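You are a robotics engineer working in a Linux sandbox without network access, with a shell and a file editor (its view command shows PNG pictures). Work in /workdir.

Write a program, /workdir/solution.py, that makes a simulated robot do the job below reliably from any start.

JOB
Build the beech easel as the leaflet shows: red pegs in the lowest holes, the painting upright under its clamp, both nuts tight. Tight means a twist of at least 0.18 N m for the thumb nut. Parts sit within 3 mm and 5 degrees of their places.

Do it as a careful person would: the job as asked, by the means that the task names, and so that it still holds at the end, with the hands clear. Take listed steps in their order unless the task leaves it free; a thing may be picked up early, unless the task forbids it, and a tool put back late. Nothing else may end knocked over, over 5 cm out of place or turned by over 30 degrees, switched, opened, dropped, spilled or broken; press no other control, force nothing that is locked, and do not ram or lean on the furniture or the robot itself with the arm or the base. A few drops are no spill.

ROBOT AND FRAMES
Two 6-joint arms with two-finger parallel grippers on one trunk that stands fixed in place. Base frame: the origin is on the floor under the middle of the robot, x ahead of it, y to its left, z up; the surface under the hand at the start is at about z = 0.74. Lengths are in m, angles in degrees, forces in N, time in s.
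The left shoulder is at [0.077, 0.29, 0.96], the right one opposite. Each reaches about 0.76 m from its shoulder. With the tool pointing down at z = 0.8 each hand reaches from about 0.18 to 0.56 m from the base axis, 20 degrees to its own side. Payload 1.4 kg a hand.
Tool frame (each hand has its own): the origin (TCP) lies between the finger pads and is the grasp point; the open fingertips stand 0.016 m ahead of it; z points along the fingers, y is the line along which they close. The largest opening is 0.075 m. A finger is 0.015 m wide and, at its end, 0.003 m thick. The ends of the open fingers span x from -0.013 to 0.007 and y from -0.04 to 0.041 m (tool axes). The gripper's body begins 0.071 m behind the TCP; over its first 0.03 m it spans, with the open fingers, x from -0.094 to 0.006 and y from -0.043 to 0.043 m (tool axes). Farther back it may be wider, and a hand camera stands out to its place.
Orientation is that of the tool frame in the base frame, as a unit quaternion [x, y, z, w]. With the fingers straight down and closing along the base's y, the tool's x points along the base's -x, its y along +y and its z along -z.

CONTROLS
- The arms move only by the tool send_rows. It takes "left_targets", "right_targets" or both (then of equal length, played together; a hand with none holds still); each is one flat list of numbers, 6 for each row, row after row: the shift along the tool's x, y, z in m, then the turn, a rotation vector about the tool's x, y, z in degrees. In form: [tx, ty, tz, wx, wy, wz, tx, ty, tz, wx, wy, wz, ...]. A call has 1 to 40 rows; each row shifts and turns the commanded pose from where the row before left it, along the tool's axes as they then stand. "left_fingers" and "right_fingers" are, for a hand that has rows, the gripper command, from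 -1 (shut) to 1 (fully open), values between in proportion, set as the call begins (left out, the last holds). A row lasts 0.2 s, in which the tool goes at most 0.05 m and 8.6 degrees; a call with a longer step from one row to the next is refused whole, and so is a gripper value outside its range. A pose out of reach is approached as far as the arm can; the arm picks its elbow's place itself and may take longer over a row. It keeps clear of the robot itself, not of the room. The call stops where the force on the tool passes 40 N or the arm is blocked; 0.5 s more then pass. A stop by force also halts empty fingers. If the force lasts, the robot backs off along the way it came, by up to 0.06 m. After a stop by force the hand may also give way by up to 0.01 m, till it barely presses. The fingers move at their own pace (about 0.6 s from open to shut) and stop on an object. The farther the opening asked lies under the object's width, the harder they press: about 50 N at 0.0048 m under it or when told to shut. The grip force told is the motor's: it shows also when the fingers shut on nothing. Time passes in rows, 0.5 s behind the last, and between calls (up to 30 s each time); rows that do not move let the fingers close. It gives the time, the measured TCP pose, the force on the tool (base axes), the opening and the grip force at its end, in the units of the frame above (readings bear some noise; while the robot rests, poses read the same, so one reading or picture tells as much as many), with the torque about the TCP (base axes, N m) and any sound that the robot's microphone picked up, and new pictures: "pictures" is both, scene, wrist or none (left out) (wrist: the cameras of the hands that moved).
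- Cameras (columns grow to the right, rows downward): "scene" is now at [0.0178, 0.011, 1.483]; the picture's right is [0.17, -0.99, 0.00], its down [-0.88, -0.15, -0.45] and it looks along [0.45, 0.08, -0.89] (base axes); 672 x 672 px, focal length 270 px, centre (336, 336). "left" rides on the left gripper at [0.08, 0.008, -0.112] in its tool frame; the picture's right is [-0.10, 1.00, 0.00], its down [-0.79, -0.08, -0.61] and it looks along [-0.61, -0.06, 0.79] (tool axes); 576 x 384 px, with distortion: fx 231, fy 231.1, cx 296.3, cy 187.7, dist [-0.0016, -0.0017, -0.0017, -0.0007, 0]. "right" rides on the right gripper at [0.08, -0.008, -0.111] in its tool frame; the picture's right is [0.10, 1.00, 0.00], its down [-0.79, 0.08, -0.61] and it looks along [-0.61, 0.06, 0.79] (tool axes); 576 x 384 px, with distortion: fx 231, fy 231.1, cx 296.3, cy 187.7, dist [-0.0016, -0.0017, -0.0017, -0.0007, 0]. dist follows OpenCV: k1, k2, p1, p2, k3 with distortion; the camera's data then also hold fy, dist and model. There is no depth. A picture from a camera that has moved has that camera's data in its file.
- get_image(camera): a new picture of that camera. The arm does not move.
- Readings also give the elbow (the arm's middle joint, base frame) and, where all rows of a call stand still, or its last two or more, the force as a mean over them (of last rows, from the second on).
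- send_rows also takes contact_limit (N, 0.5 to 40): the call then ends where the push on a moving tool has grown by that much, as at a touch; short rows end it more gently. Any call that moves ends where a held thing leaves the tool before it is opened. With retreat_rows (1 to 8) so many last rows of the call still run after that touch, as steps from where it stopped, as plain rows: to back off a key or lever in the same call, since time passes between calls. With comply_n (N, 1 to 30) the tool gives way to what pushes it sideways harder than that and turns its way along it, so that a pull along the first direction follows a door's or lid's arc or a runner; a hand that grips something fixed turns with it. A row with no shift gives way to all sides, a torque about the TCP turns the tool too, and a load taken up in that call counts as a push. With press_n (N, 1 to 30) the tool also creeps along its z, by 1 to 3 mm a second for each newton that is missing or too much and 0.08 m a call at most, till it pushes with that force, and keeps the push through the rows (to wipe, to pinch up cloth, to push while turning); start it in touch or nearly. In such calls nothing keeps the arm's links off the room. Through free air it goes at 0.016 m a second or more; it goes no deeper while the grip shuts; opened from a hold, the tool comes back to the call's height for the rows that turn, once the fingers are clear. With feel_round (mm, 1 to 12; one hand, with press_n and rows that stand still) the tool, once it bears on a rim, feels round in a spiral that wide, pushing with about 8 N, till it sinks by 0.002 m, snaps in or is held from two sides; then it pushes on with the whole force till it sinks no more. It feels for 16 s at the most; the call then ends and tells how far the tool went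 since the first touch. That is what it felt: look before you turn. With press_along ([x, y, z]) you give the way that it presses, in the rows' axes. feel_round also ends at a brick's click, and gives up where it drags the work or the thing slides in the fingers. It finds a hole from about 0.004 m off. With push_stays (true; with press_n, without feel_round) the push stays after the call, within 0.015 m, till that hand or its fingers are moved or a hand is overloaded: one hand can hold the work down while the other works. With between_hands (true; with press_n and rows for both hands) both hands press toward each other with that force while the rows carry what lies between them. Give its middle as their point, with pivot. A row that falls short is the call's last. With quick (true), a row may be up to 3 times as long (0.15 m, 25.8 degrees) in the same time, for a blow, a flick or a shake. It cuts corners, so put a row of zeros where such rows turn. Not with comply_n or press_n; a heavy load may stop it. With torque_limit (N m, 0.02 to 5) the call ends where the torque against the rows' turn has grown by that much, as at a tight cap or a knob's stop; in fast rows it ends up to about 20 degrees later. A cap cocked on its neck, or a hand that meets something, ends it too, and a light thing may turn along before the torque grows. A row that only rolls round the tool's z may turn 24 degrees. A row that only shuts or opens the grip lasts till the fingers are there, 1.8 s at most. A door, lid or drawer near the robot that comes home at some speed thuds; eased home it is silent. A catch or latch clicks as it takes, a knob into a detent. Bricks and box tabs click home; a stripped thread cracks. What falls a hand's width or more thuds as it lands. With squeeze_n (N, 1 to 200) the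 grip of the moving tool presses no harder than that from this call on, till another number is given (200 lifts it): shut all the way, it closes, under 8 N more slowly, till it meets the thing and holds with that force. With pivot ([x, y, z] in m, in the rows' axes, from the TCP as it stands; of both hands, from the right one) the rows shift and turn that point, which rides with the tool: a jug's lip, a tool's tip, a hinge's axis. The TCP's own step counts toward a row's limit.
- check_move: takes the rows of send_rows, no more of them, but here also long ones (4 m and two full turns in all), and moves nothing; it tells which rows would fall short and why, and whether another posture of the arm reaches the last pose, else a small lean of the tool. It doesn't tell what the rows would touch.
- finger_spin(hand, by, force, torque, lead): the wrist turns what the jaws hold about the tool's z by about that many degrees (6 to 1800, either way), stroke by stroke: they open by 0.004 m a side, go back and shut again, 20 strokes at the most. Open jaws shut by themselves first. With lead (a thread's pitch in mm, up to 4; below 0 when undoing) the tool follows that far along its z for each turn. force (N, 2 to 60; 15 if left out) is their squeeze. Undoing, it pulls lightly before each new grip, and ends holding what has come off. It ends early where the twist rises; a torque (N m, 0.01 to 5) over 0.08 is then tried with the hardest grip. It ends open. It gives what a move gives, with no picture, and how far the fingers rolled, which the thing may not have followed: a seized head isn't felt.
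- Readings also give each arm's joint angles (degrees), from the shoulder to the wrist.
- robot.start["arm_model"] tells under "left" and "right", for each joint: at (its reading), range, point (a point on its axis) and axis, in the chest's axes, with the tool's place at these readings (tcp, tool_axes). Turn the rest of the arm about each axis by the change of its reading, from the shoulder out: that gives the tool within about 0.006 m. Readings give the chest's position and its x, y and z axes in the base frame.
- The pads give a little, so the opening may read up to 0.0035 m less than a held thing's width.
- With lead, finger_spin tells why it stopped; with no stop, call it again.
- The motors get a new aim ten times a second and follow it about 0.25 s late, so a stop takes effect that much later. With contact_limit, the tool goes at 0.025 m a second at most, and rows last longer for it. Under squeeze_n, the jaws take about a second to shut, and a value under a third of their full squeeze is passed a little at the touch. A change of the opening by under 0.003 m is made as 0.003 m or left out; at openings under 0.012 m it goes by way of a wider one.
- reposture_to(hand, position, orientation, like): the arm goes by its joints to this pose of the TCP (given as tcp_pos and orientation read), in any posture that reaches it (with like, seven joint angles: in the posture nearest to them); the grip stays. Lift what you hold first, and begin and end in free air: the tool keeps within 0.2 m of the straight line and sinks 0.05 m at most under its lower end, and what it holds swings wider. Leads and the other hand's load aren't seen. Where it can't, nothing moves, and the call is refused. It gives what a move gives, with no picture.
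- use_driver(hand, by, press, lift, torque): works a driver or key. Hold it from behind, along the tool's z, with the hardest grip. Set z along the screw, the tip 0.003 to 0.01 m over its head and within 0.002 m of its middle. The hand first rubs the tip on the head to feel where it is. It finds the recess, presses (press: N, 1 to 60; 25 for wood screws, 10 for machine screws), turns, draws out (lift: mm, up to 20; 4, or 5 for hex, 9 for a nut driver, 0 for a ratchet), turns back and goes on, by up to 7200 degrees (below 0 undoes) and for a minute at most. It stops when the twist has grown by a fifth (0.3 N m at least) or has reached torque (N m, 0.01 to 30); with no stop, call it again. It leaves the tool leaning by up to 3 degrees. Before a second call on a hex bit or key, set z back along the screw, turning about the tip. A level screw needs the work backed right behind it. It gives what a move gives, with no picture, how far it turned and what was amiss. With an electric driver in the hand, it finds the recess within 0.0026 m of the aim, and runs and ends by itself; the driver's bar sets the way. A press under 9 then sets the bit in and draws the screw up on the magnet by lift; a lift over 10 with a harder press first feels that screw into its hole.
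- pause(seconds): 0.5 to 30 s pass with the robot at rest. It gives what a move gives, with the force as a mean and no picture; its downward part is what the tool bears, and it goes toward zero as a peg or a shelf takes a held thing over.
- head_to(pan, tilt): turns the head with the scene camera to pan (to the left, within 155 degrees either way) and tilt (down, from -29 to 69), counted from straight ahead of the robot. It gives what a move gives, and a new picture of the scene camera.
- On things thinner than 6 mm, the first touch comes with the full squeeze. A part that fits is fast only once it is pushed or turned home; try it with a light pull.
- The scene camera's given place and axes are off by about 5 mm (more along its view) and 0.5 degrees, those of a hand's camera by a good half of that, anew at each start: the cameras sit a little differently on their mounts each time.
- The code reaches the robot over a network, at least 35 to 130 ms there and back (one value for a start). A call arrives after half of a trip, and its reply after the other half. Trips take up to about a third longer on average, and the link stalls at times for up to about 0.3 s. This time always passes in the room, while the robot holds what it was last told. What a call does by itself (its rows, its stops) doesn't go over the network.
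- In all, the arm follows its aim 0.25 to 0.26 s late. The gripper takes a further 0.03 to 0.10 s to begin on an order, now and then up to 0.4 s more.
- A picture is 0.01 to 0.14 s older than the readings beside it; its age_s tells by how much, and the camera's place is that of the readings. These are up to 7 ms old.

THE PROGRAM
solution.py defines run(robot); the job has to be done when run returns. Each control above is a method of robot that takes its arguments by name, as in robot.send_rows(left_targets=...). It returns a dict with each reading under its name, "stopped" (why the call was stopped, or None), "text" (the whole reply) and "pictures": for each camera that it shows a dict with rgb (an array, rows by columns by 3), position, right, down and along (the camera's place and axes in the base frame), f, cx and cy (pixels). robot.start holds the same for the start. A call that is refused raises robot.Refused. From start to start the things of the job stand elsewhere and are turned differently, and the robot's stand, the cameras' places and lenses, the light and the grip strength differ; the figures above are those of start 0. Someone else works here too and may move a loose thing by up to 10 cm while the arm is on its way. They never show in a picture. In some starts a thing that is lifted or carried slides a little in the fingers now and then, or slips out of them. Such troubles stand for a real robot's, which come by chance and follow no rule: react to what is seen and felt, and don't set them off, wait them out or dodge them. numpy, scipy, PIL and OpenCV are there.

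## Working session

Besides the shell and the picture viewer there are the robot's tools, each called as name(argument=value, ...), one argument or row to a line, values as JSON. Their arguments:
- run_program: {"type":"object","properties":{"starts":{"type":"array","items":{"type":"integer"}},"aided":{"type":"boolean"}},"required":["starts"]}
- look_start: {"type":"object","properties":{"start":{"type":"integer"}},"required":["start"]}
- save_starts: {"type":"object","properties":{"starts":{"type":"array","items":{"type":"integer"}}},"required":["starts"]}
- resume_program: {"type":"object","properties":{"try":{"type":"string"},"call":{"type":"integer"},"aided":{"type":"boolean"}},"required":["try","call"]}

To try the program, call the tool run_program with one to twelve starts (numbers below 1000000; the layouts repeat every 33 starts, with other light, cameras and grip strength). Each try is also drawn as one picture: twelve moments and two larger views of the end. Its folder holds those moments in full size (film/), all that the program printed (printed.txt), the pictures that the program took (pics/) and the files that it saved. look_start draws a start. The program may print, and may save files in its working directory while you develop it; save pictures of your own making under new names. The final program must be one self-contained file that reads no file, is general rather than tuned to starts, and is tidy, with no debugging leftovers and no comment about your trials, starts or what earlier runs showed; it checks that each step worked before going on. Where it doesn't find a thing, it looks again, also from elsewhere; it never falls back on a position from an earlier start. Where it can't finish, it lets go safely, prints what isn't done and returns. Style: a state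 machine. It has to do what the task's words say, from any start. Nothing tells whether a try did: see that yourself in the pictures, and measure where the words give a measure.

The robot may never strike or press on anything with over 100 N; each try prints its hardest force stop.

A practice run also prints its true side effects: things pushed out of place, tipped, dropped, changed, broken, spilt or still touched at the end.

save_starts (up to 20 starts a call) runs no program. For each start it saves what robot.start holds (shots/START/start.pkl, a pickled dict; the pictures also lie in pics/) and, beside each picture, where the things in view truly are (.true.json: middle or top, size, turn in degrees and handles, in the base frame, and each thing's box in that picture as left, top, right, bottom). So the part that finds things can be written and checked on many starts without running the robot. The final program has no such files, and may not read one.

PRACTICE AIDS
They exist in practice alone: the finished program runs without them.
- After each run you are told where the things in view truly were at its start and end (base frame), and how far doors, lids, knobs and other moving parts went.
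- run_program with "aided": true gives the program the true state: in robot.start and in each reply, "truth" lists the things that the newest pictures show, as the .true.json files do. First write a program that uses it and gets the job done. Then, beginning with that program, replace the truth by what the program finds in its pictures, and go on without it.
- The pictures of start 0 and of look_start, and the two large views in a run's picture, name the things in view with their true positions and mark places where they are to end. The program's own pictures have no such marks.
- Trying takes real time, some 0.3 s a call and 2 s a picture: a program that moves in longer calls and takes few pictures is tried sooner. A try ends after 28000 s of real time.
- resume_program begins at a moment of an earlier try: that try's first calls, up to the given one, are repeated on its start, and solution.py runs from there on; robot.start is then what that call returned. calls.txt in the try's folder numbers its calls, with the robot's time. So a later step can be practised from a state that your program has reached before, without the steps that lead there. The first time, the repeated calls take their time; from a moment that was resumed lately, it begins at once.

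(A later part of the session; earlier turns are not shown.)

```bash
cd /workdir/dev; cat builder.py
```

```text
# ---------------------------------------------------------------- the job, as a state machine

class Builder:
    """Each state is a method that does one step and gives the next state."""
    MOST_STEPS, MOST_TROUBLES = 1500, 16

    def __init__(self, robot):
        self.world = World(robot.start)
        self.arms, self.planner, self.finder = Arms(robot, self.world), Planner(self.world), Finder(self.world)
        self.start, self.move, self.state, self.troubles = robot.start, None, self.survey, 0
        self.route, self.engaged, self.repeats, self.replans, self.flaws = [], False, 0, 0, []

    def run(self):
        for count in itertools.count():
            if count == self.MOST_STEPS:
                self.state = self.give_up
            self.step()
            if self.state is None:
                return

    def step(self):
        try:
            self.state = self.state()
        except Exception as trouble:
            print(f'Trouble: {trouble}.')
            self.troubles += 1
            self.state = self.recover if self.troubles < self.MOST_TROUBLES else self.give_up

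    # -------- helpers

    def look(self, reply, camera):
        """Learns from the picture in a reply, and notes the loose parts that are not where they were."""
        picture = Picture(reply['pictures'][camera])
        support = self.world.look(picture, camera)
        doubtful = [part for part, share in support.items() if self.world.free(part) and share < 0.4]
        if doubtful:
            self.finder.check(picture, camera, doubtful)
        return picture

    def watch(self, reply):
        """Learns from the working hand's picture in a reply, and from one of the hand that looks on."""
        other = OTHER[self.move.hand]
        self.look(reply, self.move.hand)
        if self.move.watched:
            self.look(self.arms.robot.get_image(camera=other), other)

    def scan(self, reply, camera):
        """Looks, and tries to find the lost parts in the same picture."""
        picture = self.look(reply, camera)
        if camera == 'scene':
            self.finder.check(picture, camera, [part for part in self.world.parts if part.loose()], strict=True)
        while self.finder.lost() and self.finder.find(picture, camera):
            self.world.look(picture, camera)
        return picture

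    def overview(self):
        for hand in HANDS:
            self.park(hand)
        reply = self.arms.call('head_to', pan=0, tilt=58)
        self.world.aim_head(Picture(reply['pictures']['scene']))
        return self.scan(reply, 'scene')

    def space(self, hand, opening=None):
        world, held = self.world, self.world.held(hand)
        load = carried(held.local(), part_balls(held.kind)) if held else None
        other, its = whole_arm(OTHER[hand], world.tools[OTHER[hand]].angles()), world.held(OTHER[hand])
        obstacles = self.planner.obstacles().add_part(its.kind, its.pose()) if its else self.planner.obstacles()
        return Space(hand, opening or world.opening[hand], obstacles, load, other)

    def park(self, hand):
        if np.abs(self.world.tools[hand].angles() - parked(hand)).max() > 8:
            self.arms.travel(hand, self.space(hand), parked(hand))

    def reach(self, hand, pose, stand_off, opening=None):
        """Travels to the first of some steps back from a pose that is free and within reach."""
        space, tool = self.space(hand, opening), self.world.tools[hand]
        q = ik(hand, np.array([back(pose) for back in stand_off] + [pose]))
        good = joint_margin(q - tool.offset()) > 2
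        good[good] = space.clearance(q[good]) > 0.012
        return self.arms.travel(hand, space, q[good.argmax() if good.any() else -1], opening=opening, pictures='wrist')

    # -------- states

    def survey(self):
        for hand in HANDS:
            self.world.fit(Picture(self.start['pictures'][hand]), hand, [self.world.tools[hand]]).accept()
            self.arms.rebase(hand)
        self.start = None
        self.finder.map_table(self.overview())
        return self.search if self.finder.lost() else self.settle_site

    def settle_site(self):
        if not self.planner.choose_site():
            raise Trouble('there is no place within reach to build the easel')
        return self.choose

    def search(self):
        """Looks for the lost parts from the head, then from the hands, nearest to where they were last first."""
        if self.planner.site is not None:
            self.overview()
        views = [(hand, q) for hand in HANDS for q in lookouts(hand)]
        while self.finder.lost() and views:
            last = self.finder.lost()[0].nominal[:3, 3] * [1, 1, 0]
            hand, q = views.pop(int(np.argmin([norm(fk(*view)[:3, 3] - last) for view in views])))
            self.park(OTHER[hand])
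            if self.space(hand).clearance(q[None])[0] > 0.02:
                self.scan(self.arms.travel(hand, self.space(hand), q, pictures='wrist'), hand)
        if self.finder.lost():
            for part in self.finder.lost():
                part.upset = True
            raise Trouble(f'the {self.finder.lost()[0].kind.name} is not to be seen')
        if self.planner.site is None:
            self.finder.map_table(self.overview())
            return self.settle_site
        return self.choose

    def choose(self):
        kind = next((kind for kind in KINDS.values() if self.planner.open_seats(kind)), None)
        if kind is None:
            return self.finish
        if self.finder.lost():
            return self.search
        self.move = self.planner.next_move(kind)
        if self.move is None:
            raise Trouble(f'no way to take the {kind.name}')
        self.park(OTHER[self.move.hand])
        return self.approach

    def approach(self):
        """Brings the open hand over the part; plans anew if the part is not as expected."""
        move, hand, part = self.move, self.move.hand, self.move.part
        planned = self.grip_pose()
        reply = self.reach(hand, planned @ shift(z=-move.grasp.overlap - 0.012),
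                           [lambda T: shift(z=0.04) @ T @ shift(z=-0.01), lambda T: shift(z=0.02) @ T], self.opening(0))
        for close in (False, True):
            if close:
                reply = self.arms.glide(hand, self.grip_pose() @ shift(z=-move.grasp.overlap - 0.012), pictures='wrist')
            picture = self.look(reply, hand)
            if part.upset and part.kind.round:
                self.finder.review(picture, hand, part)
            elif part.found:
                self.finder.check(picture, hand, [part], strict=not close and self.replans < 2)
            if self.finder.lost():
                self.scan(reply, hand)
            distance, angle = gap(self.grip_pose(), planned)
            if not part.found or distance > 0.03 or angle > 8:
                self.replans += 1
                if self.replans % 5 == 0:
                    raise Trouble(f'the {part.kind.name} is not where it seems to be')
                return self.choose
        if self.finder.lost() and self.replans < 2:
            self.replans += 1
            return self.search
        move.origin, self.replans = part.pose() @ move.swing, 0
        return self.rake if move.raked else self.take

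    def opening(self, which):
        """The opening for taking (0) or leaving (1) the part."""
        return float(min(self.move.grasp.width + self.move.slack[which], FULL_OPENING))

    def grip_pose(self):
        return self.move.part.pose() @ self.move.swing @ self.move.grasp.poses

    def empty(self):
        return self.world.opening[self.move.hand] < self.move.grasp.width - 0.005

    def close_on(self, slack):
        """Puts the fingers round the part and shuts them; tells whether they got there."""
        move, hand, part = self.move, self.move.hand, self.move.part
        tool, grip = self.world.tools[hand], self.grip_pose()
        before = grip @ shift(z=-move.grasp.overlap - 0.005)
        if slack < 0.02:
            self.arms.settle(hand, before, within(grip, (4, slack / MM / 10, 4), 3), tries=3)
        self.arms.glide(hand, before, grip @ shift(z=-0.003), stride=0.008)
        self.arms.settle(hand, grip, within(grip, (1.5, 1.5, 1.0), 1.5))
        error = twist(grip, tool.pose()) * [1, 0, 1, 0, 1, 0]
        if norm(error[:3]) > 0.006:
            self.arms.glide(hand, tool.pose() @ shift(z=-0.015), learn=False)
            self.arms.learned[hand][:] = 0
            return False
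        self.arms.grip(hand, 0.0, squeeze_n=part.kind.squeeze)
        if self.empty():
            part.lose()
        if self.empty() or self.world.opening[hand] > move.grasp.width + 0.002:
            raise Trouble(f'the {part.kind.name} is not rightly between the fingers')
        doubt = spread((1.2, part.kind.give, 1.2), (2.2 * part.kind.give, 2.0, 1.5 * part.kind.give))
        part.fix(tool, inv(move.grasp.poses @ twisted(error)), doubt, np.zeros(3))
        part.seat = None
        return True

    def take(self):
        move, hand, part = self.move, self.move.hand, self.move.part
        if not self.close_on(move.slack[0]):
            move.misses += 1
            part.stir(part.play())
            if move.misses > 1:
                raise Trouble(f'the fingers do not get round the {part.kind.name}')
            return self.approach
        self.look(self.arms.glide(hand, shift(z=Planner.LIFT) @ self.world.tools[hand].pose(), pictures='wrist'), hand)
        return self.lay if move.seat is None or part is self.world.sill else self.offer

    def rake(self):
        """Lays the shut fingers over the part and draws it along the table."""
        move, hand, part = self.move, self.move.hand, self.move.part
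        over, pull = self.grip_pose(), at(move.target[:3, 3] - move.origin[:3, 3])
        self.arms.glide(hand, shift(z=0.004) @ over, stride=0.008)
        self.arms.settle(hand, over, within(SAME, 2, 3), tries=2)
        low = shift(z=-0.006) @ over
        way = ik(hand, np.vstack([line(over, low, 0.002), line(low, pull @ low, 0.004)]))
        press = self.arms.beyond(hand, way[0], -2.5 * UP)
        self.arms.follow(hand, way + press * np.minimum(np.arange(len(way)) / 4, 1)[:, None], learn=False)
        self.arms.glide(hand, shift(z=0.03) @ pull @ over)
        part.lay(move.target, on_table(10, 10))
        part.found, part.moves = False, part.moves + 1
        return self.search

    def target(self):
        move = self.move
        return move.target if move.seat is None else self.planner.easel() @ move.target

    def holding_at(self, pose):
        """The tool's pose that puts the held part at a pose."""
        return pose @ inv(self.move.part.local())

    def lay(self):
        move, hand, part = self.move, self.move.hand, self.move.part
        self.look(self.reach(hand, self.holding_at(shift(z=0.02) @ self.target()), [lambda T: shift(z=0.015) @ T]), hand)
        self.arms.glide(hand, *[self.holding_at(shift(z=z) @ self.target()) for z in (0.01, -0.002)], stride=0.006, learn=False)
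        T = part.pose()
        level = at(T[:3, 3] * [1, 1, 0]) @ rz(heading((T @ inv(self.target()))[:3, 0])) @ at(self.target()[:3, 3] * [-1, -1, 0]) @ self.target()
        if move.seat is None:
            part.lay(level, on_table(1.5, 1.5))
            part.moves += 1
        else:
            part.lay(level @ inv(move.target), on_table(1.5, 1.5))
            part.seat = move.seat
        return self.release

    def socket(self):
        """The easel's frame, shifted as the parts that are to take the held one, or its next corner, stand."""
        move, easel, kind = self.move, self.planner.easel(), self.move.part.kind
        points = apply(kind.seats[move.seat], kind.mouths - kind.way_in * kind.entry * (len(self.route) > 0))
        if self.route and self.route[0].alone:
            points = points[points[:, 0] * self.route[0].corner[0] > 0]
        takers, shifts = [part for part in self.world.parts if part.kind.name == kind.taker], []
        for point in points if takers else ():
            taker = min(takers, key=lambda part: abs(part.nominal[0, 3] - point[0]))
            shifts.append(apply(taker.pose() @ inv(taker.nominal), point) - apply(easel, point))
        return at(np.mean(shifts, 0)) @ easel if shifts else easel

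    def stance(self, easel, corner, step):
        """The tool's pose for a step of a route."""
        return self.holding_at(easel @ displacement(self.move.part.kind.seats[self.move.seat], corner, step) @ self.move.target)

    def point(self, corner):
        """Where a corner of the held part is."""
        move = self.move
        return apply(move.part.pose() @ inv(move.target) @ move.part.kind.seats[move.seat], corner * MM)

    def offset(self, easel, corner):
        """How far a corner of the held part is from its place (mm)."""
        return apply(inv(easel @ self.move.part.kind.seats[self.move.seat]), self.point(corner)) / MM - corner

    def height(self, corner=None):
        """How far the held part, or a corner of it, still has to go in (mm)."""
        kind = self.move.part.kind
        return np.max(-self.offset(self.socket(), kind.mouths / MM if corner is None else corner) @ kind.way_in)

    def reach_step(self, easel, corner, step):
        hand, way, wall = self.move.hand, np.abs(self.move.part.kind.way_in), np.abs(step.wall)
        tolerance = within(easel, 0.35 + 0.5 * way, 2) if step.fine else within(easel, 0.9 - 0.3 * way + 0.5 * wall, (2, 2, 0.7))
        pose, now, above = self.stance(easel, corner, step), self.world.tools[hand].pose(), (self.offset(easel, corner) - step.offset)[2] * MM
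        if step.dip:
            self.arms.dip(hand, self.point(corner), above)
        elif step.press:
            way = ik(hand, np.vstack([line(now, shift(z=-above) @ now, 0.0015), line(shift(z=-above) @ now, pose, 0.0015)]))
            self.arms.wipe(hand, way, self.point(corner), step.press, easel[:3, :3] @ step.wall,
                           lambda: easel[:3, :3] @ (self.offset(easel, corner) - step.offset) * MM)
        else:
            self.arms.settle(hand, pose, tolerance, self.point(corner), step.tries)
        self.note(easel, corner, step)

    def note(self, easel, corner, step):
        pass

    def offer(self):
        """Chooses a route that the arm can follow and brings the part to its beginning."""
        move, hand, kind = self.move, self.move.hand, self.move.part.kind
        tool, easel, routes, costs = self.world.tools[hand], self.planner.easel(), routes_of(kind.name, move.seat), []
        space = Space(hand, self.world.opening[hand], self.planner.obstacles())
        for k, route in enumerate(routes):
            poses = np.array([self.stance(easel, stage.corner, step) for stage in route for step in stage.steps])
            cost = reach_cost(hand, poses, tool.offset())
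            if np.isfinite(cost):
                cost += room_cost(space.clearance(ik(hand, poses)).min() + 0.003)
            lever = norm(self.point(route[0].corner) - tool.pose()[:3, 3])
< truncated lines 298-307 >
...       self.look(self.reach(hand, first, [lambda T, step=step: step @ T for step in back]), hand)
        return self.look_on

    def look_on(self):
        """Brings the free hand's camera to where it sees the joint from a second side."""
        move, hand, other, kind = self.move, self.move.hand, OTHER[self.move.hand], self.move.part.kind
        easel, seated = self.planner.easel(), self.holding_at(self.target())
        poses = [self.stance(easel, stage.corner, step) for route in routes_of(kind.name, move.seat)[:4]
                 for stage in route for step in stage.steps]
        poses += [self.world.tools[hand].pose(), seated, seated @ shift(z=-0.04), at(-easel[:3, :3] @ kind.way_in * kind.entry / 2) @ seated]
        if kind.name == 'nut':
            poses += list(about(self.target()[:3, 3], rz(np.arange(-200, 60, 20))) @ seated)
        busy = np.vstack([whole_arm(hand, q) for q in ik(hand, np.array(poses)) if np.isfinite(q).all()])
        busy = busy[np.unique(np.round(busy / 0.02), axis=0, return_index=True)[1]]
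        backs = (0.003, 0.012, 0.02) if kind.name == 'peg' else (0.003,)
        points = np.vstack([apply(easel @ kind.seats[move.seat], kind.mouths - kind.way_in * (kind.entry + back)) for back in backs]
                           + [self.point(kind.mouths / MM + 3 * kind.way_in)])
        goal = self.planner.vantage(other, points, busy, easel[:3, 0] * (kind.name == 'painting'))
        if goal is not None:
            self.look(self.arms.travel(other, self.space(other), goal, pictures='wrist'), other)
            move.watched = True
        return self.align

    def align(self):
        hand, kind, stage = self.move.hand, self.move.part.kind, self.route[0]
        if not self.world.sill.found:
            raise Trouble('the sill is not where it was laid')
        self.arms.rebase(hand)
        easel = self.socket()
        above = at(-easel[:3, :3] @ kind.way_in * (0 if self.engaged else 0.004)) @ self.stance(easel, stage.corner, stage.steps[0])
        self.watch(self.arms.glide(hand, above, stride=0.004, swing=1.5, pictures='wrist'))
        return self.insert

    def insert(self):
        hand, stage, start = self.move.hand, self.route[0], self.socket()
        easel, learned = start, self.arms.learned[hand].copy()
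        for step in stage.steps:
            self.reach_step(easel, stage.corner, step)
            if step.fine:
                self.watch(self.arms.robot.get_image(camera=hand))
                start = easel = self.socket()
                self.reach_step(easel, stage.corner, step)
            beyond = np.clip(self.offset(easel, stage.corner) * step.wall - 0.5, -1.5, 8)
            easel = easel @ at(beyond * step.wall * MM)
        self.arms.learned[hand] = learned
        self.world.jolt(easel[:3, 3] - start[:3, 3])
        self.watch(self.arms.grip(hand, 0.0, squeeze_n=self.move.part.kind.squeeze, pictures='wrist'))
        self.note(self.socket(), stage.corner, None)
        if self.height(stage.corner if stage.alone else None) < stage.below:
            self.route, self.engaged, self.repeats = self.route[1:], True, 0
            return self.align if self.route else self.screw if self.move.part.kind.name == 'nut' else self.slide
        self.repeats += 1
        return self.align if self.engaged and self.repeats < 3 else self.withdraw

    def slide(self):
        """Takes a part down the uprights a short stretch at a time, and eases it back where it binds."""
        hand, kind, before = self.move.hand, self.move.part.kind, self.height()
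        if before < 22:
            return self.seat
        easel, mouth = self.socket(), kind.mouth / MM
        stretch = 12 if kind.entry / MM - before < 45 or before < 45 or self.repeats else 22
        here, goal = [Step(-kind.way_in * height) for height in (before + 3 * (self.repeats > 0), before - stretch)]
        self.reach_step(easel, mouth, here)
        reply = self.arms.glide(hand, self.stance(easel, mouth, goal), stride=0.004, learn=False, pictures='wrist')
        self.world.jolt(NIL)
        self.watch(reply)
        self.note(self.socket(), mouth, None)
        self.repeats = 0 if self.height() < before - 0.5 * stretch else self.repeats + 1
        return self.slide if self.repeats < 6 else self.let_go

    def seat(self):
        """Takes the entered part the rest of the way."""
        move, hand, part = self.move, self.move.hand, self.move.part
        mouth = part.kind.mouth / MM
        for push in (1.0, 2.5, 4.0):
            easel = self.socket()
            reply = self.arms.lean(hand, self.stance(easel, mouth, HOME.get(part.kind.name, Step(NIL))), self.point(mouth),
                                   easel[:3, :3] @ part.kind.way_in * push, pictures='wrist')
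            self.world.jolt(NIL)
            self.watch(reply)
            self.note(self.socket(), mouth, None)
            if self.height() < 1.8:
                part.fix(self.world.sill, move.target, part.kind.play, apply(move.target, part.kind.mouth))
                part.seat = move.seat
                return self.release
        return self.let_go

    def let_go(self):
        """Leaves a part that has entered but is not home to find its own way."""
        move, part, sill = self.move, self.move.part, self.world.sill
        sinks = np.abs(part.kind.way_in) * min(self.height(), 6)
        part.fix(sill, inv(sill.pose()) @ part.pose(), spread(1.5 + sinks, 1.5))
        part.seat = move.seat
        return self.release

    def arc(self, turn, height, stride):
        """Joint angles that take the hand round the stud by up to so much, as far as there is room."""
        move, hand, easel = self.move, self.move.hand, self.socket()
        tool, angles = self.world.tools[hand], steps(0, turn, stride)
        lag = heading((inv(easel) @ tool.pose())[:3, 1]) - heading((move.target @ move.grasp.poses)[:3, 1])
        move.target = move.target @ rz(lag)
        heights = shift(z=(height + PITCH * np.minimum(angles, 0) / 360) * MM)
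        q = ik(hand, easel @ heights @ move.target @ rz(angles) @ move.grasp.poses)
        other = whole_arm(OTHER[hand], self.world.tools[OTHER[hand]].angles())
        good = joint_margin(q - tool.offset()) > 4
        if good.any():
            good[good] = Space(hand, 0.04, self.planner.obstacles([move.part]), other=other).clearance(q[good]) > -0.002
        count = int(np.argmin(np.r_[True, good[1:], False]))
        move.target = move.target @ rz(angles[count - 1])
        return q[:count], abs(angles[count - 1])

    def nearly_down(self):
        return min(self.height(), THREAD - PITCH * self.move.turned / 360) < 0.75

    def screw(self):
        """One stroke. Near the thread's end it goes in short steps and presses, so that the easel does not turn along."""
        move, hand, late = self.move, self.move.hand, self.nearly_down()
        self.arms.grip(hand, 0.0, squeeze_n=60 if late else 12)
        if self.empty():
            raise Trouble('the nut is not on its stud')
        way, angle = self.arc(-200, self.height(), 4 if late else 7.5)
        way, move.turned = np.vstack([way[:1], way[:1], way]), move.turned + angle
        aims = np.array(self.arms.lead(hand, way)[0])
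        push = np.array([self.arms.beyond(hand, q, -UP * min(k + 1, 3) / 3) for k, q in enumerate(way)])
        for rows in np.array_split(np.arange(len(way)), len(way) // 3 if late else 1):
            reply = self.arms.send(hand, aims[rows] + push[rows] * (14 + 4 * move.loaded if late else 3))
            twist_felt = reply[hand + '_wrist_torque'][2]
            move.loaded = move.loaded + 1 if twist_felt > 0.18 else 0
            self.tell(reply, late)
            if twist_felt > TIGHT or move.loaded > 3:
                return self.tight
        if move.turned > 3600 or angle < 20:
            raise Trouble('the nut does not run down')
        return self.regrip

    def tell(self, reply, late):
        pass

    def regrip(self):
        """Lets go of the nut and turns the hand back for the next stroke."""
        move, hand, part = self.move, self.move.hand, self.move.part
        tool, height = self.world.tools[hand], float(np.clip(self.height(), 0, 6))
        self.arms.relax(hand)
        part.fix(self.world.sill, shift(z=height * MM) @ move.target, spread((1.5, 1.5, 0.8), (0.5, 0.5, 0)))
        part.seat = move.seat
        self.world.jolt(NIL)
        self.arms.grip(hand, move.grasp.width + 0.013)
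        self.watch(self.arms.follow(hand, self.arc(200, height, 7.5)[0], pictures='wrist'))
        seated = self.socket() @ shift(z=float(np.clip(self.height(), 0, 6)) * MM) @ move.target
        self.arms.settle(hand, seated @ move.grasp.poses, within(seated, 1.2, 1.5), tries=2)
        part.fix(tool, inv(tool.pose()) @ seated, spread((1, 0.3, 0.7), (0.5, 0.5, 0)))
        part.seat = None
        return self.screw

    def tight(self):
        move, part = self.move, self.move.part
        move.tight, move.loaded = self.height() < 1.5, 0
        self.world.swivel(self.point(NIL), 6)
        if not move.tight:
            return self.let_go
        part.fix(self.world.sill, move.target, part.kind.play)
        part.seat = move.seat
        return self.release

    def withdraw(self):
        hand, kind, easel = self.move.hand, self.move.part.kind, self.socket()
        rise = kind.entry + (0.022 if kind.name == 'peg' else 0.01) - self.height() * MM
        self.arms.glide(hand, at(-easel[:3, :3] @ kind.way_in * rise) @ self.world.tools[hand].pose(), stride=0.004, learn=False)
        if len(self.move.tried) >= min(len(routes_of(kind.name, self.move.seat)) + 5, 9):
            raise Trouble(f'the {kind.name} does not go in')
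        return self.offer

    def release(self):
        move, hand = self.move, self.move.hand
        tool = self.world.tools[hand]
        self.arms.relax(hand)
        self.arms.grip(hand, self.opening(1))
        reply = self.arms.glide(hand, tool.pose() @ shift(z=-move.grasp.overlap - 0.008), stride=0.01, pictures='wrist')
        if move.tipped:
            move.part.lose()
            return self.search
        self.look(reply, hand)
        return self.choose if move.seat is None or move.part is self.world.sill else self.check

    def check(self):
        """Goes on if the part that was let go sits in its place."""
        move, part, support = self.move, self.move.part, self.world.support
        if move.watched:
            self.look(self.arms.robot.get_image(camera=OTHER[move.hand]), OTHER[move.hand])
        seen = self.world.support.get(part, support.get(part, 1)) > 0.2
        if not seen and part.kind.entry > 0.05:
            part.fix(self.world.sill, move.target, 2 * part.kind.play, apply(move.target, part.kind.mouth))
        in_place = norm(self.offset(self.socket(), part.kind.mouths / MM)).max() < 2.4
        if in_place and (move.tight if part.kind.name == 'nut' else seen or move.retakes):
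            if part.nominal is not move.target:
                part.fix(self.world.sill, move.target, part.kind.play, apply(move.target, part.kind.mouth))
            return self.choose
        move.retakes += 1
        if move.retakes > 3:
            self.flaws.append(f'{part.kind.name} (does not sit right)')
            return self.choose if self.height() < 5 else self.give_up
        return self.retake

    def retake(self):
        """Takes hold again of a part that is in its seat but not in its place."""
        move, kind = self.move, self.move.part.kind
        move.swing = SAME
        if not self.close_on(move.slack[1]):
            return self.release
        self.watch(self.arms.robot.get_image(camera=move.hand))
        self.route, self.repeats = [], 0
        if self.height() > routes_of(kind.name, move.seat)[0][-1].below:
            return self.withdraw
        if kind.name == 'nut':
            return self.screw
        return self.slide if kind.entry > 0.05 or move.retakes == 1 and kind.name != 'painting' else self.withdraw

    def entered(self):
        """Whether the held part is so far into its seat that it would stay there."""
        kind = self.move.part.kind
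        if not self.move.tried or not self.world.sill.found:
            return False
        sideways = self.offset(self.socket(), kind.mouth / MM) * (1 - np.abs(kind.way_in))
        return self.height() < kind.entry / MM - 4 and norm(sideways) < 5

    def recover(self):
        """Frees the hand after trouble: a part that is still held is laid on the table."""
        move = self.move
        if move is None:
            return self.search
        hand, part = move.hand, move.part
        tool = self.world.tools[hand]
        with contextlib.suppress(Trouble):
            self.park(OTHER[hand])
        move.watched = False
        self.arms.rebase(hand)
        if self.world.held(hand) and not self.empty():
            return self.let_go if self.entered() else self.put_down
        if self.world.held(hand):
            part.lose()
        elif part.seat is None and part.found:
            self.planner.failed.append((hand, self.grip_pose()))
        self.arms.grip(hand, self.opening(0))
        if self.space(hand).clearance(tool.angles()[None])[0] < 0.008:
            self.arms.glide(hand, tool.pose() @ shift(z=-0.03))
        self.move = None
        return self.search

    def put_down(self):
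        move, hand = self.move, self.move.hand
        if move.tried:
            back, move.tried = -self.planner.easel()[:3, :3] @ move.part.kind.way_in, []
            self.look(self.arms.glide(hand, at(0.015 * back) @ self.world.tools[hand].pose(), stride=0.004, pictures='wrist'), hand)
        if move.seat is None:
            move.shunned.append(move.target)
        place = self.planner.put_down(move)
        if place is None:
            raise Trouble(f'there is no place to put the {move.part.kind.name} down')
        move.target, move.seat, move.slack, move.tipped = place, None, (move.slack[0], Planner.SLACKS[1]), False
        return self.lay

    def finish(self):
        self.overview()
        return self.report

    def give_up(self):
        """Sets down what is held as well as can be, and takes the hands away."""
        with contextlib.suppress(Trouble):
            state = self.recover() if any(map(self.world.held, HANDS)) else None
            while state in (self.put_down, self.lay, self.let_go, self.release):
                state = state()
        for hand in HANDS:
            with contextlib.suppress(Trouble):
                if self.world.held(hand):
                    self.world.held(hand).lose()
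                    self.arms.grip(hand, FULL_OPENING)
                self.park(hand)
        return self.report

    def report(self):
        undone = [part.kind.name for part in self.world.parts if part.seat is None] + self.flaws
        print(f'Not done: {", ".join(undone)}.' if undone else 'Done: the easel is built.')


def run(robot):
    Builder(robot).run()
```

```bash
cd /workdir/dev; cat planner.py
```

```text
# ---------------------------------------------------------------- what to move next, and how

@dataclass
class Move:
    """One part taken by one hand and put in a seat (target in the easel's frame) or on the table.

    The closing fingers turn the part by `swing`. A part that is out of reach is raked nearer instead;
    one that lies on the wrong side is let go tilted, so that it tips over.
    """
    cost: float
    part: Part
    hand: str
    grasp: Grasps
    slack: tuple
    swing: np.ndarray
    target: np.ndarray
    seat: int = None
    raked: bool = False
    tipped: bool = False
    origin: np.ndarray = None
    watched: bool = False
    misses: int = 0
    retakes: int = 0
    turned: float = 0.0
    loaded: int = 0
    tight: bool = False
    tried: list = field(default_factory=list)
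    shunned: list = field(default_factory=list)


def cheapest(moves):
    return min(filter(None, moves), key=lambda move: move.cost, default=None)


def parked(hand):
    side = SIDE[hand]
    return ik(hand, at(SHOULDER[hand] * [1, 1, 0]) @ rz(70 * side) @ shift(0.24, 0, 1.0) @ DOWN)


def lookouts(hand):
    """Joint angles from which a hand's camera sees a good piece of the table."""
    poses = [at(SHOULDER[hand] * [1, 1, 0]) @ rz(azimuth * SIDE[hand]) @ shift(radius, 0, 0.92) @ ry(pitch) @ DOWN
             for radius, pitch in ((0.27, 8), (0.42, -5)) for azimuth in (-45, -15, 15, 40)]
    return ik(hand, np.array(poses))


def best_few(cost, count, within=3.0):
    """Some of the cheap options, the cheapest first."""
    order = np.argsort(cost)[:(cost < cost.min(initial=1e6) + within).sum()]
    return order[np.unique((np.linspace(0, 1, count) ** 2 * (len(order) - 1)).astype(int))] if len(order) else order


class Planner:
    FOOTPRINT = np.array([[[-100, 100], [-14, 14], [0, 60]], [[-85, 85], [-123, 30], [0, 60]],
                          [[-26, 26], [-169, -123], [0, 60]]]) * MM
    SLACKS = np.array([0.028, 0.016, 0.009])
    ELBOW_ROOM = 0.03
    LIFT = 0.035
    DETOUR, DEAD_END = 1.5, 30.0

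    def __init__(self, world):
        self.world, self.site, self.failed = world, None, []

    def easel(self):
        return self.site if self.world.sill.seat is None else self.world.sill.pose()

    def offset(self, hand):
        return self.world.tools[hand].offset()

    def loose(self, kind=None):
        return [part for part in self.world.parts if part.loose() and kind in (None, part.kind)]

    def open_seats(self, kind):
        taken = [part.seat for part in self.world.parts if part.kind is kind]
        return [seat for seat in range(len(kind.seats)) if seat not in taken]

    def obstacles(self, without=()):
        obstacles = Obstacles()
        obstacles.boxes += self.world.furniture.boxes
        for part in self.world.parts:
            if part.found and part not in without and not isinstance(part.parent, Tool):
                obstacles.add_part(part.kind, part.pose(), part)
        return obstacles

    def obstacles_then(self, kind, without=()):
        """The obstacles as they will be when it is the turn of a kind of part."""
        earlier = ORDER[:ORDER.index(kind)]
        obstacles = self.obstacles([part for part in self.loose() if part.kind in earlier] + list(without))
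        for other in earlier:
            for seat in self.open_seats(other):
                obstacles.add_part(other, self.easel() @ other.seats[seat])
        return obstacles

    def room(self, hand, poses, width, obstacles, slacks=SLACKS):
        """The cost of the room that arm and hand have along some ways (n, k, 4, 4), and the best opening."""
        q, other = ik(hand, poses), whole_arm(OTHER[hand], parked(OTHER[hand]))
        cost = np.full((len(slacks), len(poses)), np.inf)
        for k, w in itertools.product(range(len(slacks)), np.unique(width)):
            which = (width == w) & (cost.min(0) > 0.3 * k)
            if which.any():
                space = Space(hand, min(w + slacks[k], FULL_OPENING), obstacles, other=other)
                room = space.clearance(q[which].reshape(-1, 6), 2.0).reshape(which.sum(), -1).min(1)
                cost[k, which] = room_cost(room) + 0.3 * k
        return cost.min(0), slacks[cost.argmin(0)]

    def ways(self, T, grasps):
        """The tool's poses on the way to a part on the table, at it, and lifted."""
        grip = T @ grasps.poses
        return np.stack([grip @ shift(z=-grasps.overlap - 0.012), grip, shift(z=self.LIFT) @ grip], -3)

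    def swings(self, part, grasps):
        """The turns (in its frame) that a part may make as it is gripped, with their costs: none first, then some."""
        kind, T = part.kind, part.pose()
        if kind.round and abs(T[2, 2]) > 0.5:
            yield kind.spins[:, None] @ np.tile(SAME, (len(grasps.cost), 1, 1)), 0.0
            return
        others, balls = self.obstacles([part]), part_balls(kind, 0.02)
        for angles in ([0], [-10, 10], [-20, 20], [-35, 35])[:4 if kind.name == 'peg' else 3]:
            poses = about((T @ grasps.poses)[:, :3, 3], rz(np.array(angles))[:, None]) @ T
            room = others.clearance(carried(poses.reshape(-1, 4, 4), balls)).reshape(poses.shape[:2]) if any(angles) else FAR
            yield inv(T) @ poses, np.where(room > 0.003, angles[-1] / 4, np.inf)

    def picks(self, part, hand, obstacles):
        """For each grasp of a loose part: its cost, the opening, and how the part swings."""
        T = part.pose()
        grasps = grasps_of(part.kind.name, upward_axis(T))
        for swings, cost in self.swings(part, grasps):
            ways = self.ways(T @ swings, grasps)
            cost, slack = cost + reach_cost(hand, ways, self.offset(hand)), np.zeros(ways.shape[:2])
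            which = np.isfinite(cost)
            if which.any():
                room, slack[which] = self.room(hand, ways[which][:, :2], grasps.width[np.nonzero(which)[1]], obstacles)
                cost[which] += room
            for failed_hand, tool in self.failed:
                distance, angle = gap(ways[:, :, 1], tool)
                cost += 2.0 * ((failed_hand == hand) & (distance < 0.015) & (angle < 12))
            if np.isfinite(cost).any():
                break
        best = cost.argmin(0), np.arange(len(grasps.cost))
        return cost[best], slack[best], swings[best]

    def arm_cost(self, kind, seat, hand, easel, poses):
        """How hard it is for an arm to follow the ways (n, k, 4, 4) of some fittings, and one of the routes."""
        ways, offset = easel @ poses, self.offset(hand)
        tilted = np.min([reach_cost(hand, easel @ (moves @ poses[:, 2:3]), offset) for moves in tilts_of(kind.name, seat)], 0)
        if kind.name == 'nut':
            tilted = np.minimum(tilted, 3)
        return np.maximum(reach_cost(hand, ways, offset), tilted) + span_cost(hand, ways[..., 2, :, :]) * (kind.entry > 0)

    def fits(self, kind, up, seat, hand, obstacles, count=200):
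        """The fittings that an arm can do where the easel is, with their costs."""
        fittings, easel = fittings_of(kind.name, up, seat, hand), self.easel()
        cost = fittings.cost + self.arm_cost(kind, seat, hand, easel, fittings.poses)
        room, order = np.full(len(cost), np.inf), np.argsort(cost)[:np.isfinite(cost).sum()]
        for first in range(0, len(order), count):
            which = order[first:first + count]
            width = grasps_of(kind.name, up).width[fittings.grasp[which]]
            room[which] = self.room(hand, easel @ fittings.poses[which], width, obstacles, self.SLACKS[1:])[0]
            if np.isfinite(room).any() or first > 200:
                break
        return fittings, cost + room

    # -------- where the easel is built

    def choose_site(self):
        """Finds where the easel is best built: every seat within easy reach, few loose parts in the way."""
        x, y, yaw = [a.ravel() for a in np.meshgrid(np.arange(0.25, 0.56, 0.01), np.arange(-0.42, 0.43, 0.02),
                                                    np.arange(0, 360, 10.0))]
        sites = shift(x, y, TABLE_Z) @ rz(yaw) @ shift(y=-POSTS_Y * MM)
        outline = apply(sites, np.vstack([corners(box.ravel()) for box in self.FOOTPRINT]))
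        sites = sites[self.world.table_room(outline).min(1) > 0.018]
        fetch = {(kind, hand): self.fetch_cost(kind, hand) for kind in ORDER for hand in HANDS}
        cost = sum(np.minimum(*[self.rough_cost(kind, seat, hand, sites) + fetch[kind, hand] for hand in HANDS])
                   for kind in ORDER for seat in range(len(kind.seats)))
        sites, cost = sites[np.argsort(cost)[:1500]], np.sort(cost)[:1500]
        area = Obstacles().add(SAME, self.FOOTPRINT)
        crowding = sum(0.4 * (area.clearance(carried(inv(sites) @ part.pose(), part_balls(part.kind, 0.03))) < self.ELBOW_ROOM)
                       for part in self.world.parts[1:])
        rated = []
        for k in np.argsort(cost + crowding):
            if all(np.dot(gap(sites[k], site), [30, 0.06]) > 1 for _, site in rated):
                self.site = sites[k]
                rated.append(((self.site_cost(fetch) + cost[k]) / 2 + crowding[k], self.site))
            if np.isfinite([total for total, _ in rated]).sum() > 5 or len(rated) > 60:
                break
        total, site = min(rated, key=lambda rating: rating[0], default=(np.inf, None))
        self.site = site if np.isfinite(total) else None
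        return self.site is not None

    def fetch_cost(self, kind, hand):
        """The cost of having the other hand pass on those parts of a kind that lie too far off."""
        far = [self.picks(part, hand, self.obstacles(self.loose()))[0].min() > 3 for part in self.loose(kind)]
        return np.mean(far) * (4.0 if kind is self.world.sill.kind else 0.5)

    def rough_cost(self, kind, seat, hand, sites):
        """The cost of reaching a seat at many sites, from a table by distance and turn as seen from the shoulder."""
        fittings, shoulder = fittings_of(kind.name, upward_axis(kind.rest), seat, hand), SHOULDER[hand] * [1, 1, 0]
        some = best_few(fittings.cost, 40, 5.0)
        grid = (at(shoulder) @ shift(np.arange(0.16, 0.67, 0.02)[:, None], 0, TABLE_Z) @ rz(np.arange(-180, 181, 10.0))
                @ shift(y=-POSTS_Y * MM))
        table = (self.arm_cost(kind, seat, hand, grid[:, :, None, None], fittings.poses[some]) + fittings.cost[some]).min(2)
        posts = apply(sites, Y * POSTS_Y * MM) - shoulder
        cells = (norm(posts[:, :2]) - 0.16) / 0.02, (heading(sites[:, :3, 0]) - heading(posts) + 180) % 360 / 10
        return map_coordinates(np.minimum(table, 20), cells, order=1, cval=20)

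    def site_cost(self, fetch):
        total = 0.0
        for kind in sorted(ORDER, key=lambda kind: kind.name not in ('peg', 'ledge', 'upright')):
            obstacles = self.obstacles_then(kind, self.loose())
            for seat in range(len(kind.seats)) if np.isfinite(total) else ():
                total += min(self.fits(kind, upward_axis(kind.rest), seat, hand, obstacles, 25)[1].min(initial=np.inf)
                             + fetch[kind, hand] for hand in HANDS)
        return total

    # -------- where the free hand looks on from

    def vantage(self, hand, points, busy, blind):
        """Joint angles from which a hand's camera sees some points well, and from another side than the other does.

        Along `blind`, if that is a direction, the other camera tells nothing.
        """
        world = self.world
        azimuth, elevation, away, roll = [a.ravel() for a in np.meshgrid(
            np.arange(0, 360, 12.0), (12, 24, 36, 50), (0.17, 0.2, 0.24, 0.29, 0.35, 0.42), (-70, -35, 0, 35, 70))]
        eyes = at(points.mean(0)) @ rz(azimuth) @ rx(90 + elevation) @ shift(z=-away) @ rz(roll) @ rx(-18)
        q = ik(hand, eyes @ inv(world.cameras[hand].local()))
        keep = joint_margin(q - self.offset(hand)) > 5
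        q, eyes = q[keep], eyes[keep, :3, 3]
        things = [thing[:2] for thing in world.scenery()]

        def sharpness(eye):
            sight = points - eye
            clear = cast(things, eye, unit(sight))[0] > norm(sight) - 0.002
            on_way = eye + sight[:, None] * np.linspace(0, 1, 12)[:, None]
            clear &= Space.apart(np.pad(on_way, ((0, 0), (0, 0), (0, 1))), limbs) > 0.01
            across = np.eye(3) - 0.98 * unit(sight)[:, :, None] * unit(sight)[:, None]
            return across * (np.where(clear, 1, 0.15) / np.square(norm(sight)))[:, None, None]

        limbs = arm_balls(link_frames(OTHER[hand], world.tools[OTHER[hand]].angles()))
        sighted = np.eye(3) - 0.95 * np.outer(blind, blind)
        first = sighted @ sharpness(world.cameras[OTHER[hand]].pose()[:3, 3]) @ sighted
        free = Space(hand, world.opening[hand], self.obstacles(), other=busy).clearance(q) > 0.022
        doubt = [np.trace(np.linalg.inv(first + sharpness(eye)), axis1=1, axis2=2).sum()
                 * (1 + (norm(eye - world.cameras[hand].pose()[:3, 3]) < 0.06)) for eye in eyes[free]]
        return q[free][np.argmin(doubt)] if doubt else None

    # -------- the next move

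    def next_move(self, kind):
        """The next move toward filling a seat of this kind, or None."""
        for part in filter(self.intrudes, self.loose()):
            move = self.aside(part) or self.unblock(part)
            if move:
                return move
        parts = self.loose(kind)
        for part in filter(Part.overturned, parts):
            move = self.tip(part) or self.unblock(part)
            if move:
                return move
        ideal, balls = min((self.ideal(part) for part in parts), key=lambda option: option[0])
        direct = cheapest(map(self.direct, parts))
        if direct and direct.cost < ideal + 2 * self.DETOUR:
            return direct
        move = cheapest([direct] + [self.aside(part) for part in parts])
        if not move or move.cost > ideal + 4 * self.DETOUR:
            cleared = self.clear(balls, parts)
            move = cleared or (move if move and move.cost < self.DEAD_END else cheapest(map(self.unblock, parts)) or move)
        return move

    def intrudes(self, part):
        """Whether a loose part lies where the easel is to stand, or so near that it could not be taken later."""
        balls = carried(part.pose()[None], part_balls(part.kind))
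        if part is self.world.sill or not self.open_seats(KINDS['upright']):
            return False
        if Obstacles().add(self.easel(), self.FOOTPRINT).clearance(balls)[0] < self.ELBOW_ROOM - 0.01:
            return True
        if Obstacles().add(self.easel(), self.FOOTPRINT + [-0.06, 0.06]).clearance(balls)[0] >= FAR:
            return False
        now, later = self.obstacles([p for p in self.loose() if p is not part]), self.obstacles_then(part.kind, [p for p in self.loose() if p is not part])
        return (all(self.picks(part, hand, later)[0].min() > 4 for hand in HANDS)
                and any(self.picks(part, hand, now)[0].min() < 2.5 for hand in HANDS))

    def ideal(self, part):
        """The least cost of fitting a part if no loose part were in the way, and the room that this takes."""
        kind, up, best = part.kind, upward_axis(part.pose()), (np.inf, None)
        for hand, seat in itertools.product(HANDS, self.open_seats(kind)):
            fittings, cost = self.fits(kind, up, seat, hand, self.obstacles(self.loose()), 25)
            if cost.min(initial=np.inf) < best[0]:
                best = cost.min(), self.swept(hand, self.easel() @ fittings.poses[cost.argmin()])
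        return best

    @staticmethod
    def swept(hand, poses):
        return carried(poses, hand_balls(hand, 0.05)).reshape(-1, 4)

    def clear(self, balls, kept):
        """A move that takes some loose part out of the room that the hand needs."""
        blockers = [] if balls is None else self.obstacles(kept).touched(balls[None], 0.008)
        return cheapest(self.aside(part, balls) for part in blockers if part in self.loose())

    def unblock(self, part):
        """A move that makes a part easier to take: a neighbour is put aside, or it is raked nearer."""
        T, fixed = part.pose(), self.obstacles([other for other in self.loose() if other is not part])
        grasps, moves = grasps_of(part.kind.name, upward_axis(T)), []
        for hand in HANDS:
            cost, _, swings = self.picks(part, hand, fixed)
            blocked = (self.picks(part, hand, self.obstacles())[0] + grasps.cost).min() > (cost + grasps.cost).min() + 1.5
            for k in best_few(cost + grasps.cost, 3) if blocked and not any(moves) else ():
                moves.append(self.clear(self.swept(hand, self.ways(T @ swings[k], grasps[k])), [part]))
        return cheapest(moves) or self.rake(part)

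    def direct(self, part):
        """The cheapest move of a part straight into a seat, or None."""
        kind, up, moves = part.kind, upward_axis(part.pose()), []
        for hand in HANDS:
            pick, slack, swings = self.picks(part, hand, self.obstacles())
            for seat in self.open_seats(kind) if np.isfinite(pick).any() else ():
                fittings, cost = self.fits(kind, up, seat, hand, self.obstacles([part]))
                total = cost + pick[fittings.grasp]
                if np.isfinite(total).any():
                    k = total.argmin()
                    g = fittings.grasp[k]
                    moves.append(Move(total[k], part, hand, grasps_of(kind.name, up)[g], (slack[g], fittings.slack[k]), swings[g],
                                      kind.seats[seat] @ kind.spins[fittings.spin[k]], seat))
        return cheapest(moves)

    def free_places(self, part, up, avoid=None):
        """Poses on the table where a part could be laid with an axis up, and how crowded each is."""
        kind = part.kind
        x, y, yaw = [a.ravel() for a in np.meshgrid(np.arange(0.22, 0.58, 0.025), np.arange(-0.58, 0.59, 0.025),
                                                    np.arange(0, 360, 90.0 if kind.round and abs(up[2]) == 1 else 20.0))]
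        places = shift(x, y) @ rz(yaw) @ resting(kind, up)
        places = places[self.world.table_room(apply(places, corners(np.c_[kind.shape.lo, kind.shape.hi].ravel()))).min(1) > 0.015]
        balls = carried(places, part_balls(kind, 0.025))
        room = self.obstacles([part]).clearance(balls)
        if part is not self.world.sill:
            room = np.minimum(room, Obstacles().add(self.easel(), self.FOOTPRINT).clearance(balls) - self.ELBOW_ROOM + 0.012)
        keep = room > 0.016
        if avoid is not None:
            low = avoid[avoid[:, 2] < TABLE_Z + kind.shape.hi[2] + 0.04]
            low = np.vstack([low[::len(low) // 150 + 1], avoid[:1]])
            keep[keep] = Obstacles().add_part(kind, SAME).clearance(carried(inv(places[keep]), low)) > 0.02
        return places[keep], np.square(np.maximum(0.038 - room[keep], 0) / 0.016)

    def put_down(self, move):
        """A free place on the table for a held part, away from those that did not work, or None."""
        part, hand = move.part, move.hand
        places, crowding = self.free_places(part, upward_axis(move.origin))
        ways = self.ways(places, move.grasp)
        cost = reach_cost(hand, ways, self.offset(hand)) + crowding + 5 * norm(places[:, :3, 3] - move.origin[:3, 3])
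        cost += sum(5.0 * (norm(places[:, :3, 3] - T[:3, 3]) < 0.06) for T in move.shunned)
        some = np.argsort(cost)[:min(150, np.isfinite(cost).sum())]
        if len(some):
            cost = cost[some] + self.room(hand, ways[some], np.full(len(some), move.grasp.width), self.obstacles(), self.SLACKS[1:2])[0]
            return places[some[cost.argmin()]] if np.isfinite(cost).any() else None

    def onward(self, part, places, obstacles):
        """For places on the table and each hand: some ways to take the part from there to a seat, costed by reach."""
        kind, up = part.kind, upward_axis(part.pose())
        grasps, options = grasps_of(kind.name, up), []
        spins = kind.spins[::3] if kind.round else SAME[None]
        for hand in HANDS:
            by_grasp = np.full(len(grasps.cost), np.inf)
            for seat in self.open_seats(kind):
                fittings, cost = self.fits(kind, up, seat, hand, obstacles, 80)
                np.minimum.at(by_grasp, fittings.grasp, cost)
            some = best_few(by_grasp, 12)
            if len(some):
                ways = self.ways((places[:, None] @ spins)[:, :, None], grasps[some]).reshape(len(places), -1, 3, 4, 4)
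                cost = reach_cost(hand, ways, self.offset(hand)) + np.tile(by_grasp[some], len(spins))
                options.append((hand, ways, np.tile(grasps.width[some], len(spins)), cost))
        return options

    def aside(self, part, avoid=None):
        """A move to a free place on the table, costed together with the best move from there into a seat."""
        kind, T = part.kind, part.pose()
        if part.moves >= 5:
            return None
        grasps, (places, crowding) = grasps_of(kind.name, upward_axis(T)), self.free_places(part, upward_axis(T), avoid)
        others, later, lay = self.obstacles([part]), self.obstacles_then(kind, [part]), []
        for hand in HANDS:
            pick, slack, swings = self.picks(part, hand, self.obstacles())
            some = best_few(pick + grasps.cost, 14)
            if len(some) and len(places):
                cost = reach_cost(hand, self.ways(places[:, None], grasps[some]), self.offset(hand)) + pick[some] + grasps.cost[some]
                lay.append((hand, grasps[some], slack[some], swings[some], 0.3 * cost))
        there = np.min([cost.min(1) for *_, cost in lay] + [np.full(len(places), np.inf)], 0)
        keep = np.nonzero(np.isfinite(there))[0]
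        if not len(keep):
            return None
        places, there = places[keep], there[keep]
        toll = self.DETOUR * (1 + part.moves) + crowding[keep] + norm(places[:, :3, 3] - T[:3, 3])
        onward = self.onward(part, places, later)
        halfway = self.DEAD_END + 30 * norm(places[:, :2, 3] - [0.38, self.easel()[1, 3] / 2])
        hope = toll + there + np.min([cost.min(1) for *_, cost in onward] + [halfway], 0)
        best = None
        for n, i in enumerate(np.argsort(hope)[:300]):
            if best and (best.cost < hope[i] + 0.5 or n > 40 and best.cost < self.DEAD_END):
                break
            then = halfway[i]
            for hand, ways, width, cost in onward:
                which = np.isfinite(cost[i])
                if which.any():
                    then = min(then, (cost[i, which] + self.room(hand, ways[i, which], width[which], later)[0]).min())
            for hand, chosen, slack, swings, cost in lay:
                which = np.nonzero(np.isfinite(cost[keep[i]]))[0]
                if len(which) and toll[i] + there[i] + then < (best.cost if best else np.inf):
                    room, release = self.room(hand, self.ways(places[i], chosen[which]), chosen.width[which], others, self.SLACKS[1:])
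                    total = toll[i] + cost[keep[i], which] + room + then
                    k, g = total.argmin(), which[total.argmin()]
                    if np.isfinite(total[k]):
                        best = cheapest([best, Move(total[k], part, hand, chosen[g], (slack[g], release[k]), swings[g], places[i])])
        return best

    def tip(self, part):
        """A move that gives an overturned part a quarter turn toward its usual way up, or None."""
        kind, T, moves = part.kind, part.pose(), []
        up, usual = np.array(upward_axis(T)), np.array(upward_axis(kind.rest))
        grasps, others = grasps_of(kind.name, tuple(up)), self.obstacles([part])
        goals = [usual] if up @ usual == 0 else [np.array(way) for way in ways_up(kind) if up @ way == 0]
        picks = {hand: self.picks(part, hand, self.obstacles()) for hand in HANDS}
        for goal, tilt in itertools.product(goals, (0, 10, 20) if kind.round else (0, 28)):
            places, crowding = self.free_places(part, unit(goal + up * math.tan(math.radians(tilt))))
            toll = crowding + norm(places[:, :3, 3] - T[:3, 3]) + 4 * norm(places[:, :2, 3] - [0.38, T[1, 3] / 2])
            for (hand, (pick, slack, swings)), height in itertools.product(picks.items(), (0.002, 0.007, 0.012, 0.018)):
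                some = np.nonzero(np.isfinite(pick))[0]
                if len(some) and len(places) and part.moves < 8:
                    room = hand_room(hand, shift(z=height) @ places[0] @ grasps.poses[some], grasps.width[some], Obstacles())[0]
                    first = room_cost(room) + pick[some] + 0.3 * grasps.cost[some] + height / 0.004 + tilt / 30
                    some, first = some[best_few(first, 10)], first[best_few(first, 10)]
                    ways = self.ways(shift(z=height) @ places[:, None], grasps[some])
                    cost = reach_cost(hand, ways, self.offset(hand)) + first + toll[:, None]
                    i, k = np.unravel_index(np.argsort(cost, None)[:min(40, np.isfinite(cost).sum())], cost.shape)
                    if len(i):
                        cost = cost[i, k] + self.room(hand, ways[i, k], grasps.width[some[k]], others, self.SLACKS[2:])[0]
                        place, g = shift(z=height) @ places[i[cost.argmin()]], some[k[cost.argmin()]]
                        move = Move(cost.min(), part, hand, grasps[g], (slack[g], self.SLACKS[2]), swings[g], place, tipped=True)
                        moves += [move] * int(cost.min() < np.inf)
        return cheapest(moves)

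    def rake(self, part):
        """A move that lays the shut fingers over a lying part and draws it nearer, or None."""
        T, shape, moves = part.pose(), part.kind.shape, []
        flat = at(part.middle() * [1, 1, 0]) @ rz(heading(T[:3, int(abs(T[2, 0]) > 0.7)]))
        others, balls = self.obstacles([part]), part_balls(part.kind, 0.02)
        pitch, roll = [a.ravel() for a in np.meshgrid((20, 30, 38, 45, 50), (0, -60, 60, -90, 90))]
        for hand, axes, pull in itertools.product(HANDS, flat @ rz(np.arange(0, 360, 90)), (0.05, 0.09)):
            away, back = flat[:2, 3] - SHOULDER[hand][:2], at(-pull * axes[:3, 0])
            far, half, top = apply(inv(axes) @ T, corners(np.c_[shape.lo, shape.hi].ravel())).max(0)
            gain = norm(away) - norm(away + back[:2, 3])
            if gain < 0.4 * pull or top > TABLE_Z + 0.04 or part.moves >= 5:
                continue
            blocked = others.clearance(carried(line(T, back @ T, 0.01), balls)).min() < 0.003
            for reach, toll in ((far + 0.014, 0), (far + 0.006, 1), (0.0, 3))[:3 if far > 0.02 else 2]:
                tip = at(apply(axes, (reach, 0, top + 0.004))) @ rz(heading(away))
                tools = tip @ ry(-pitch) @ DOWN @ rz(roll) @ shift(z=-0.016)
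                ways = np.stack([tools @ shift(z=-0.02), shift(z=-0.008) @ tools, back @ tools], 1)
                cost = 0.3 * reach_cost(hand, ways, self.offset(hand)) + pitch / 25 + toll + 5 * blocked - 40 * gain + 0.05 / half
                which = np.nonzero(np.isfinite(cost))[0]
                if len(which):
                    cost = cost[which] + self.room(hand, ways[which], np.zeros(len(which)), others, np.zeros(1))[0]
                    grasp = Grasps(inv(T) @ tools[which[cost.argmin()]], 0.0, 0.008, 0.0)
                    moves += [Move(cost.min(), part, hand, grasp, (0, 0), SAME, back @ T, raked=True)] * int(cost.min() < np.inf)
        return cheapest(moves)
```

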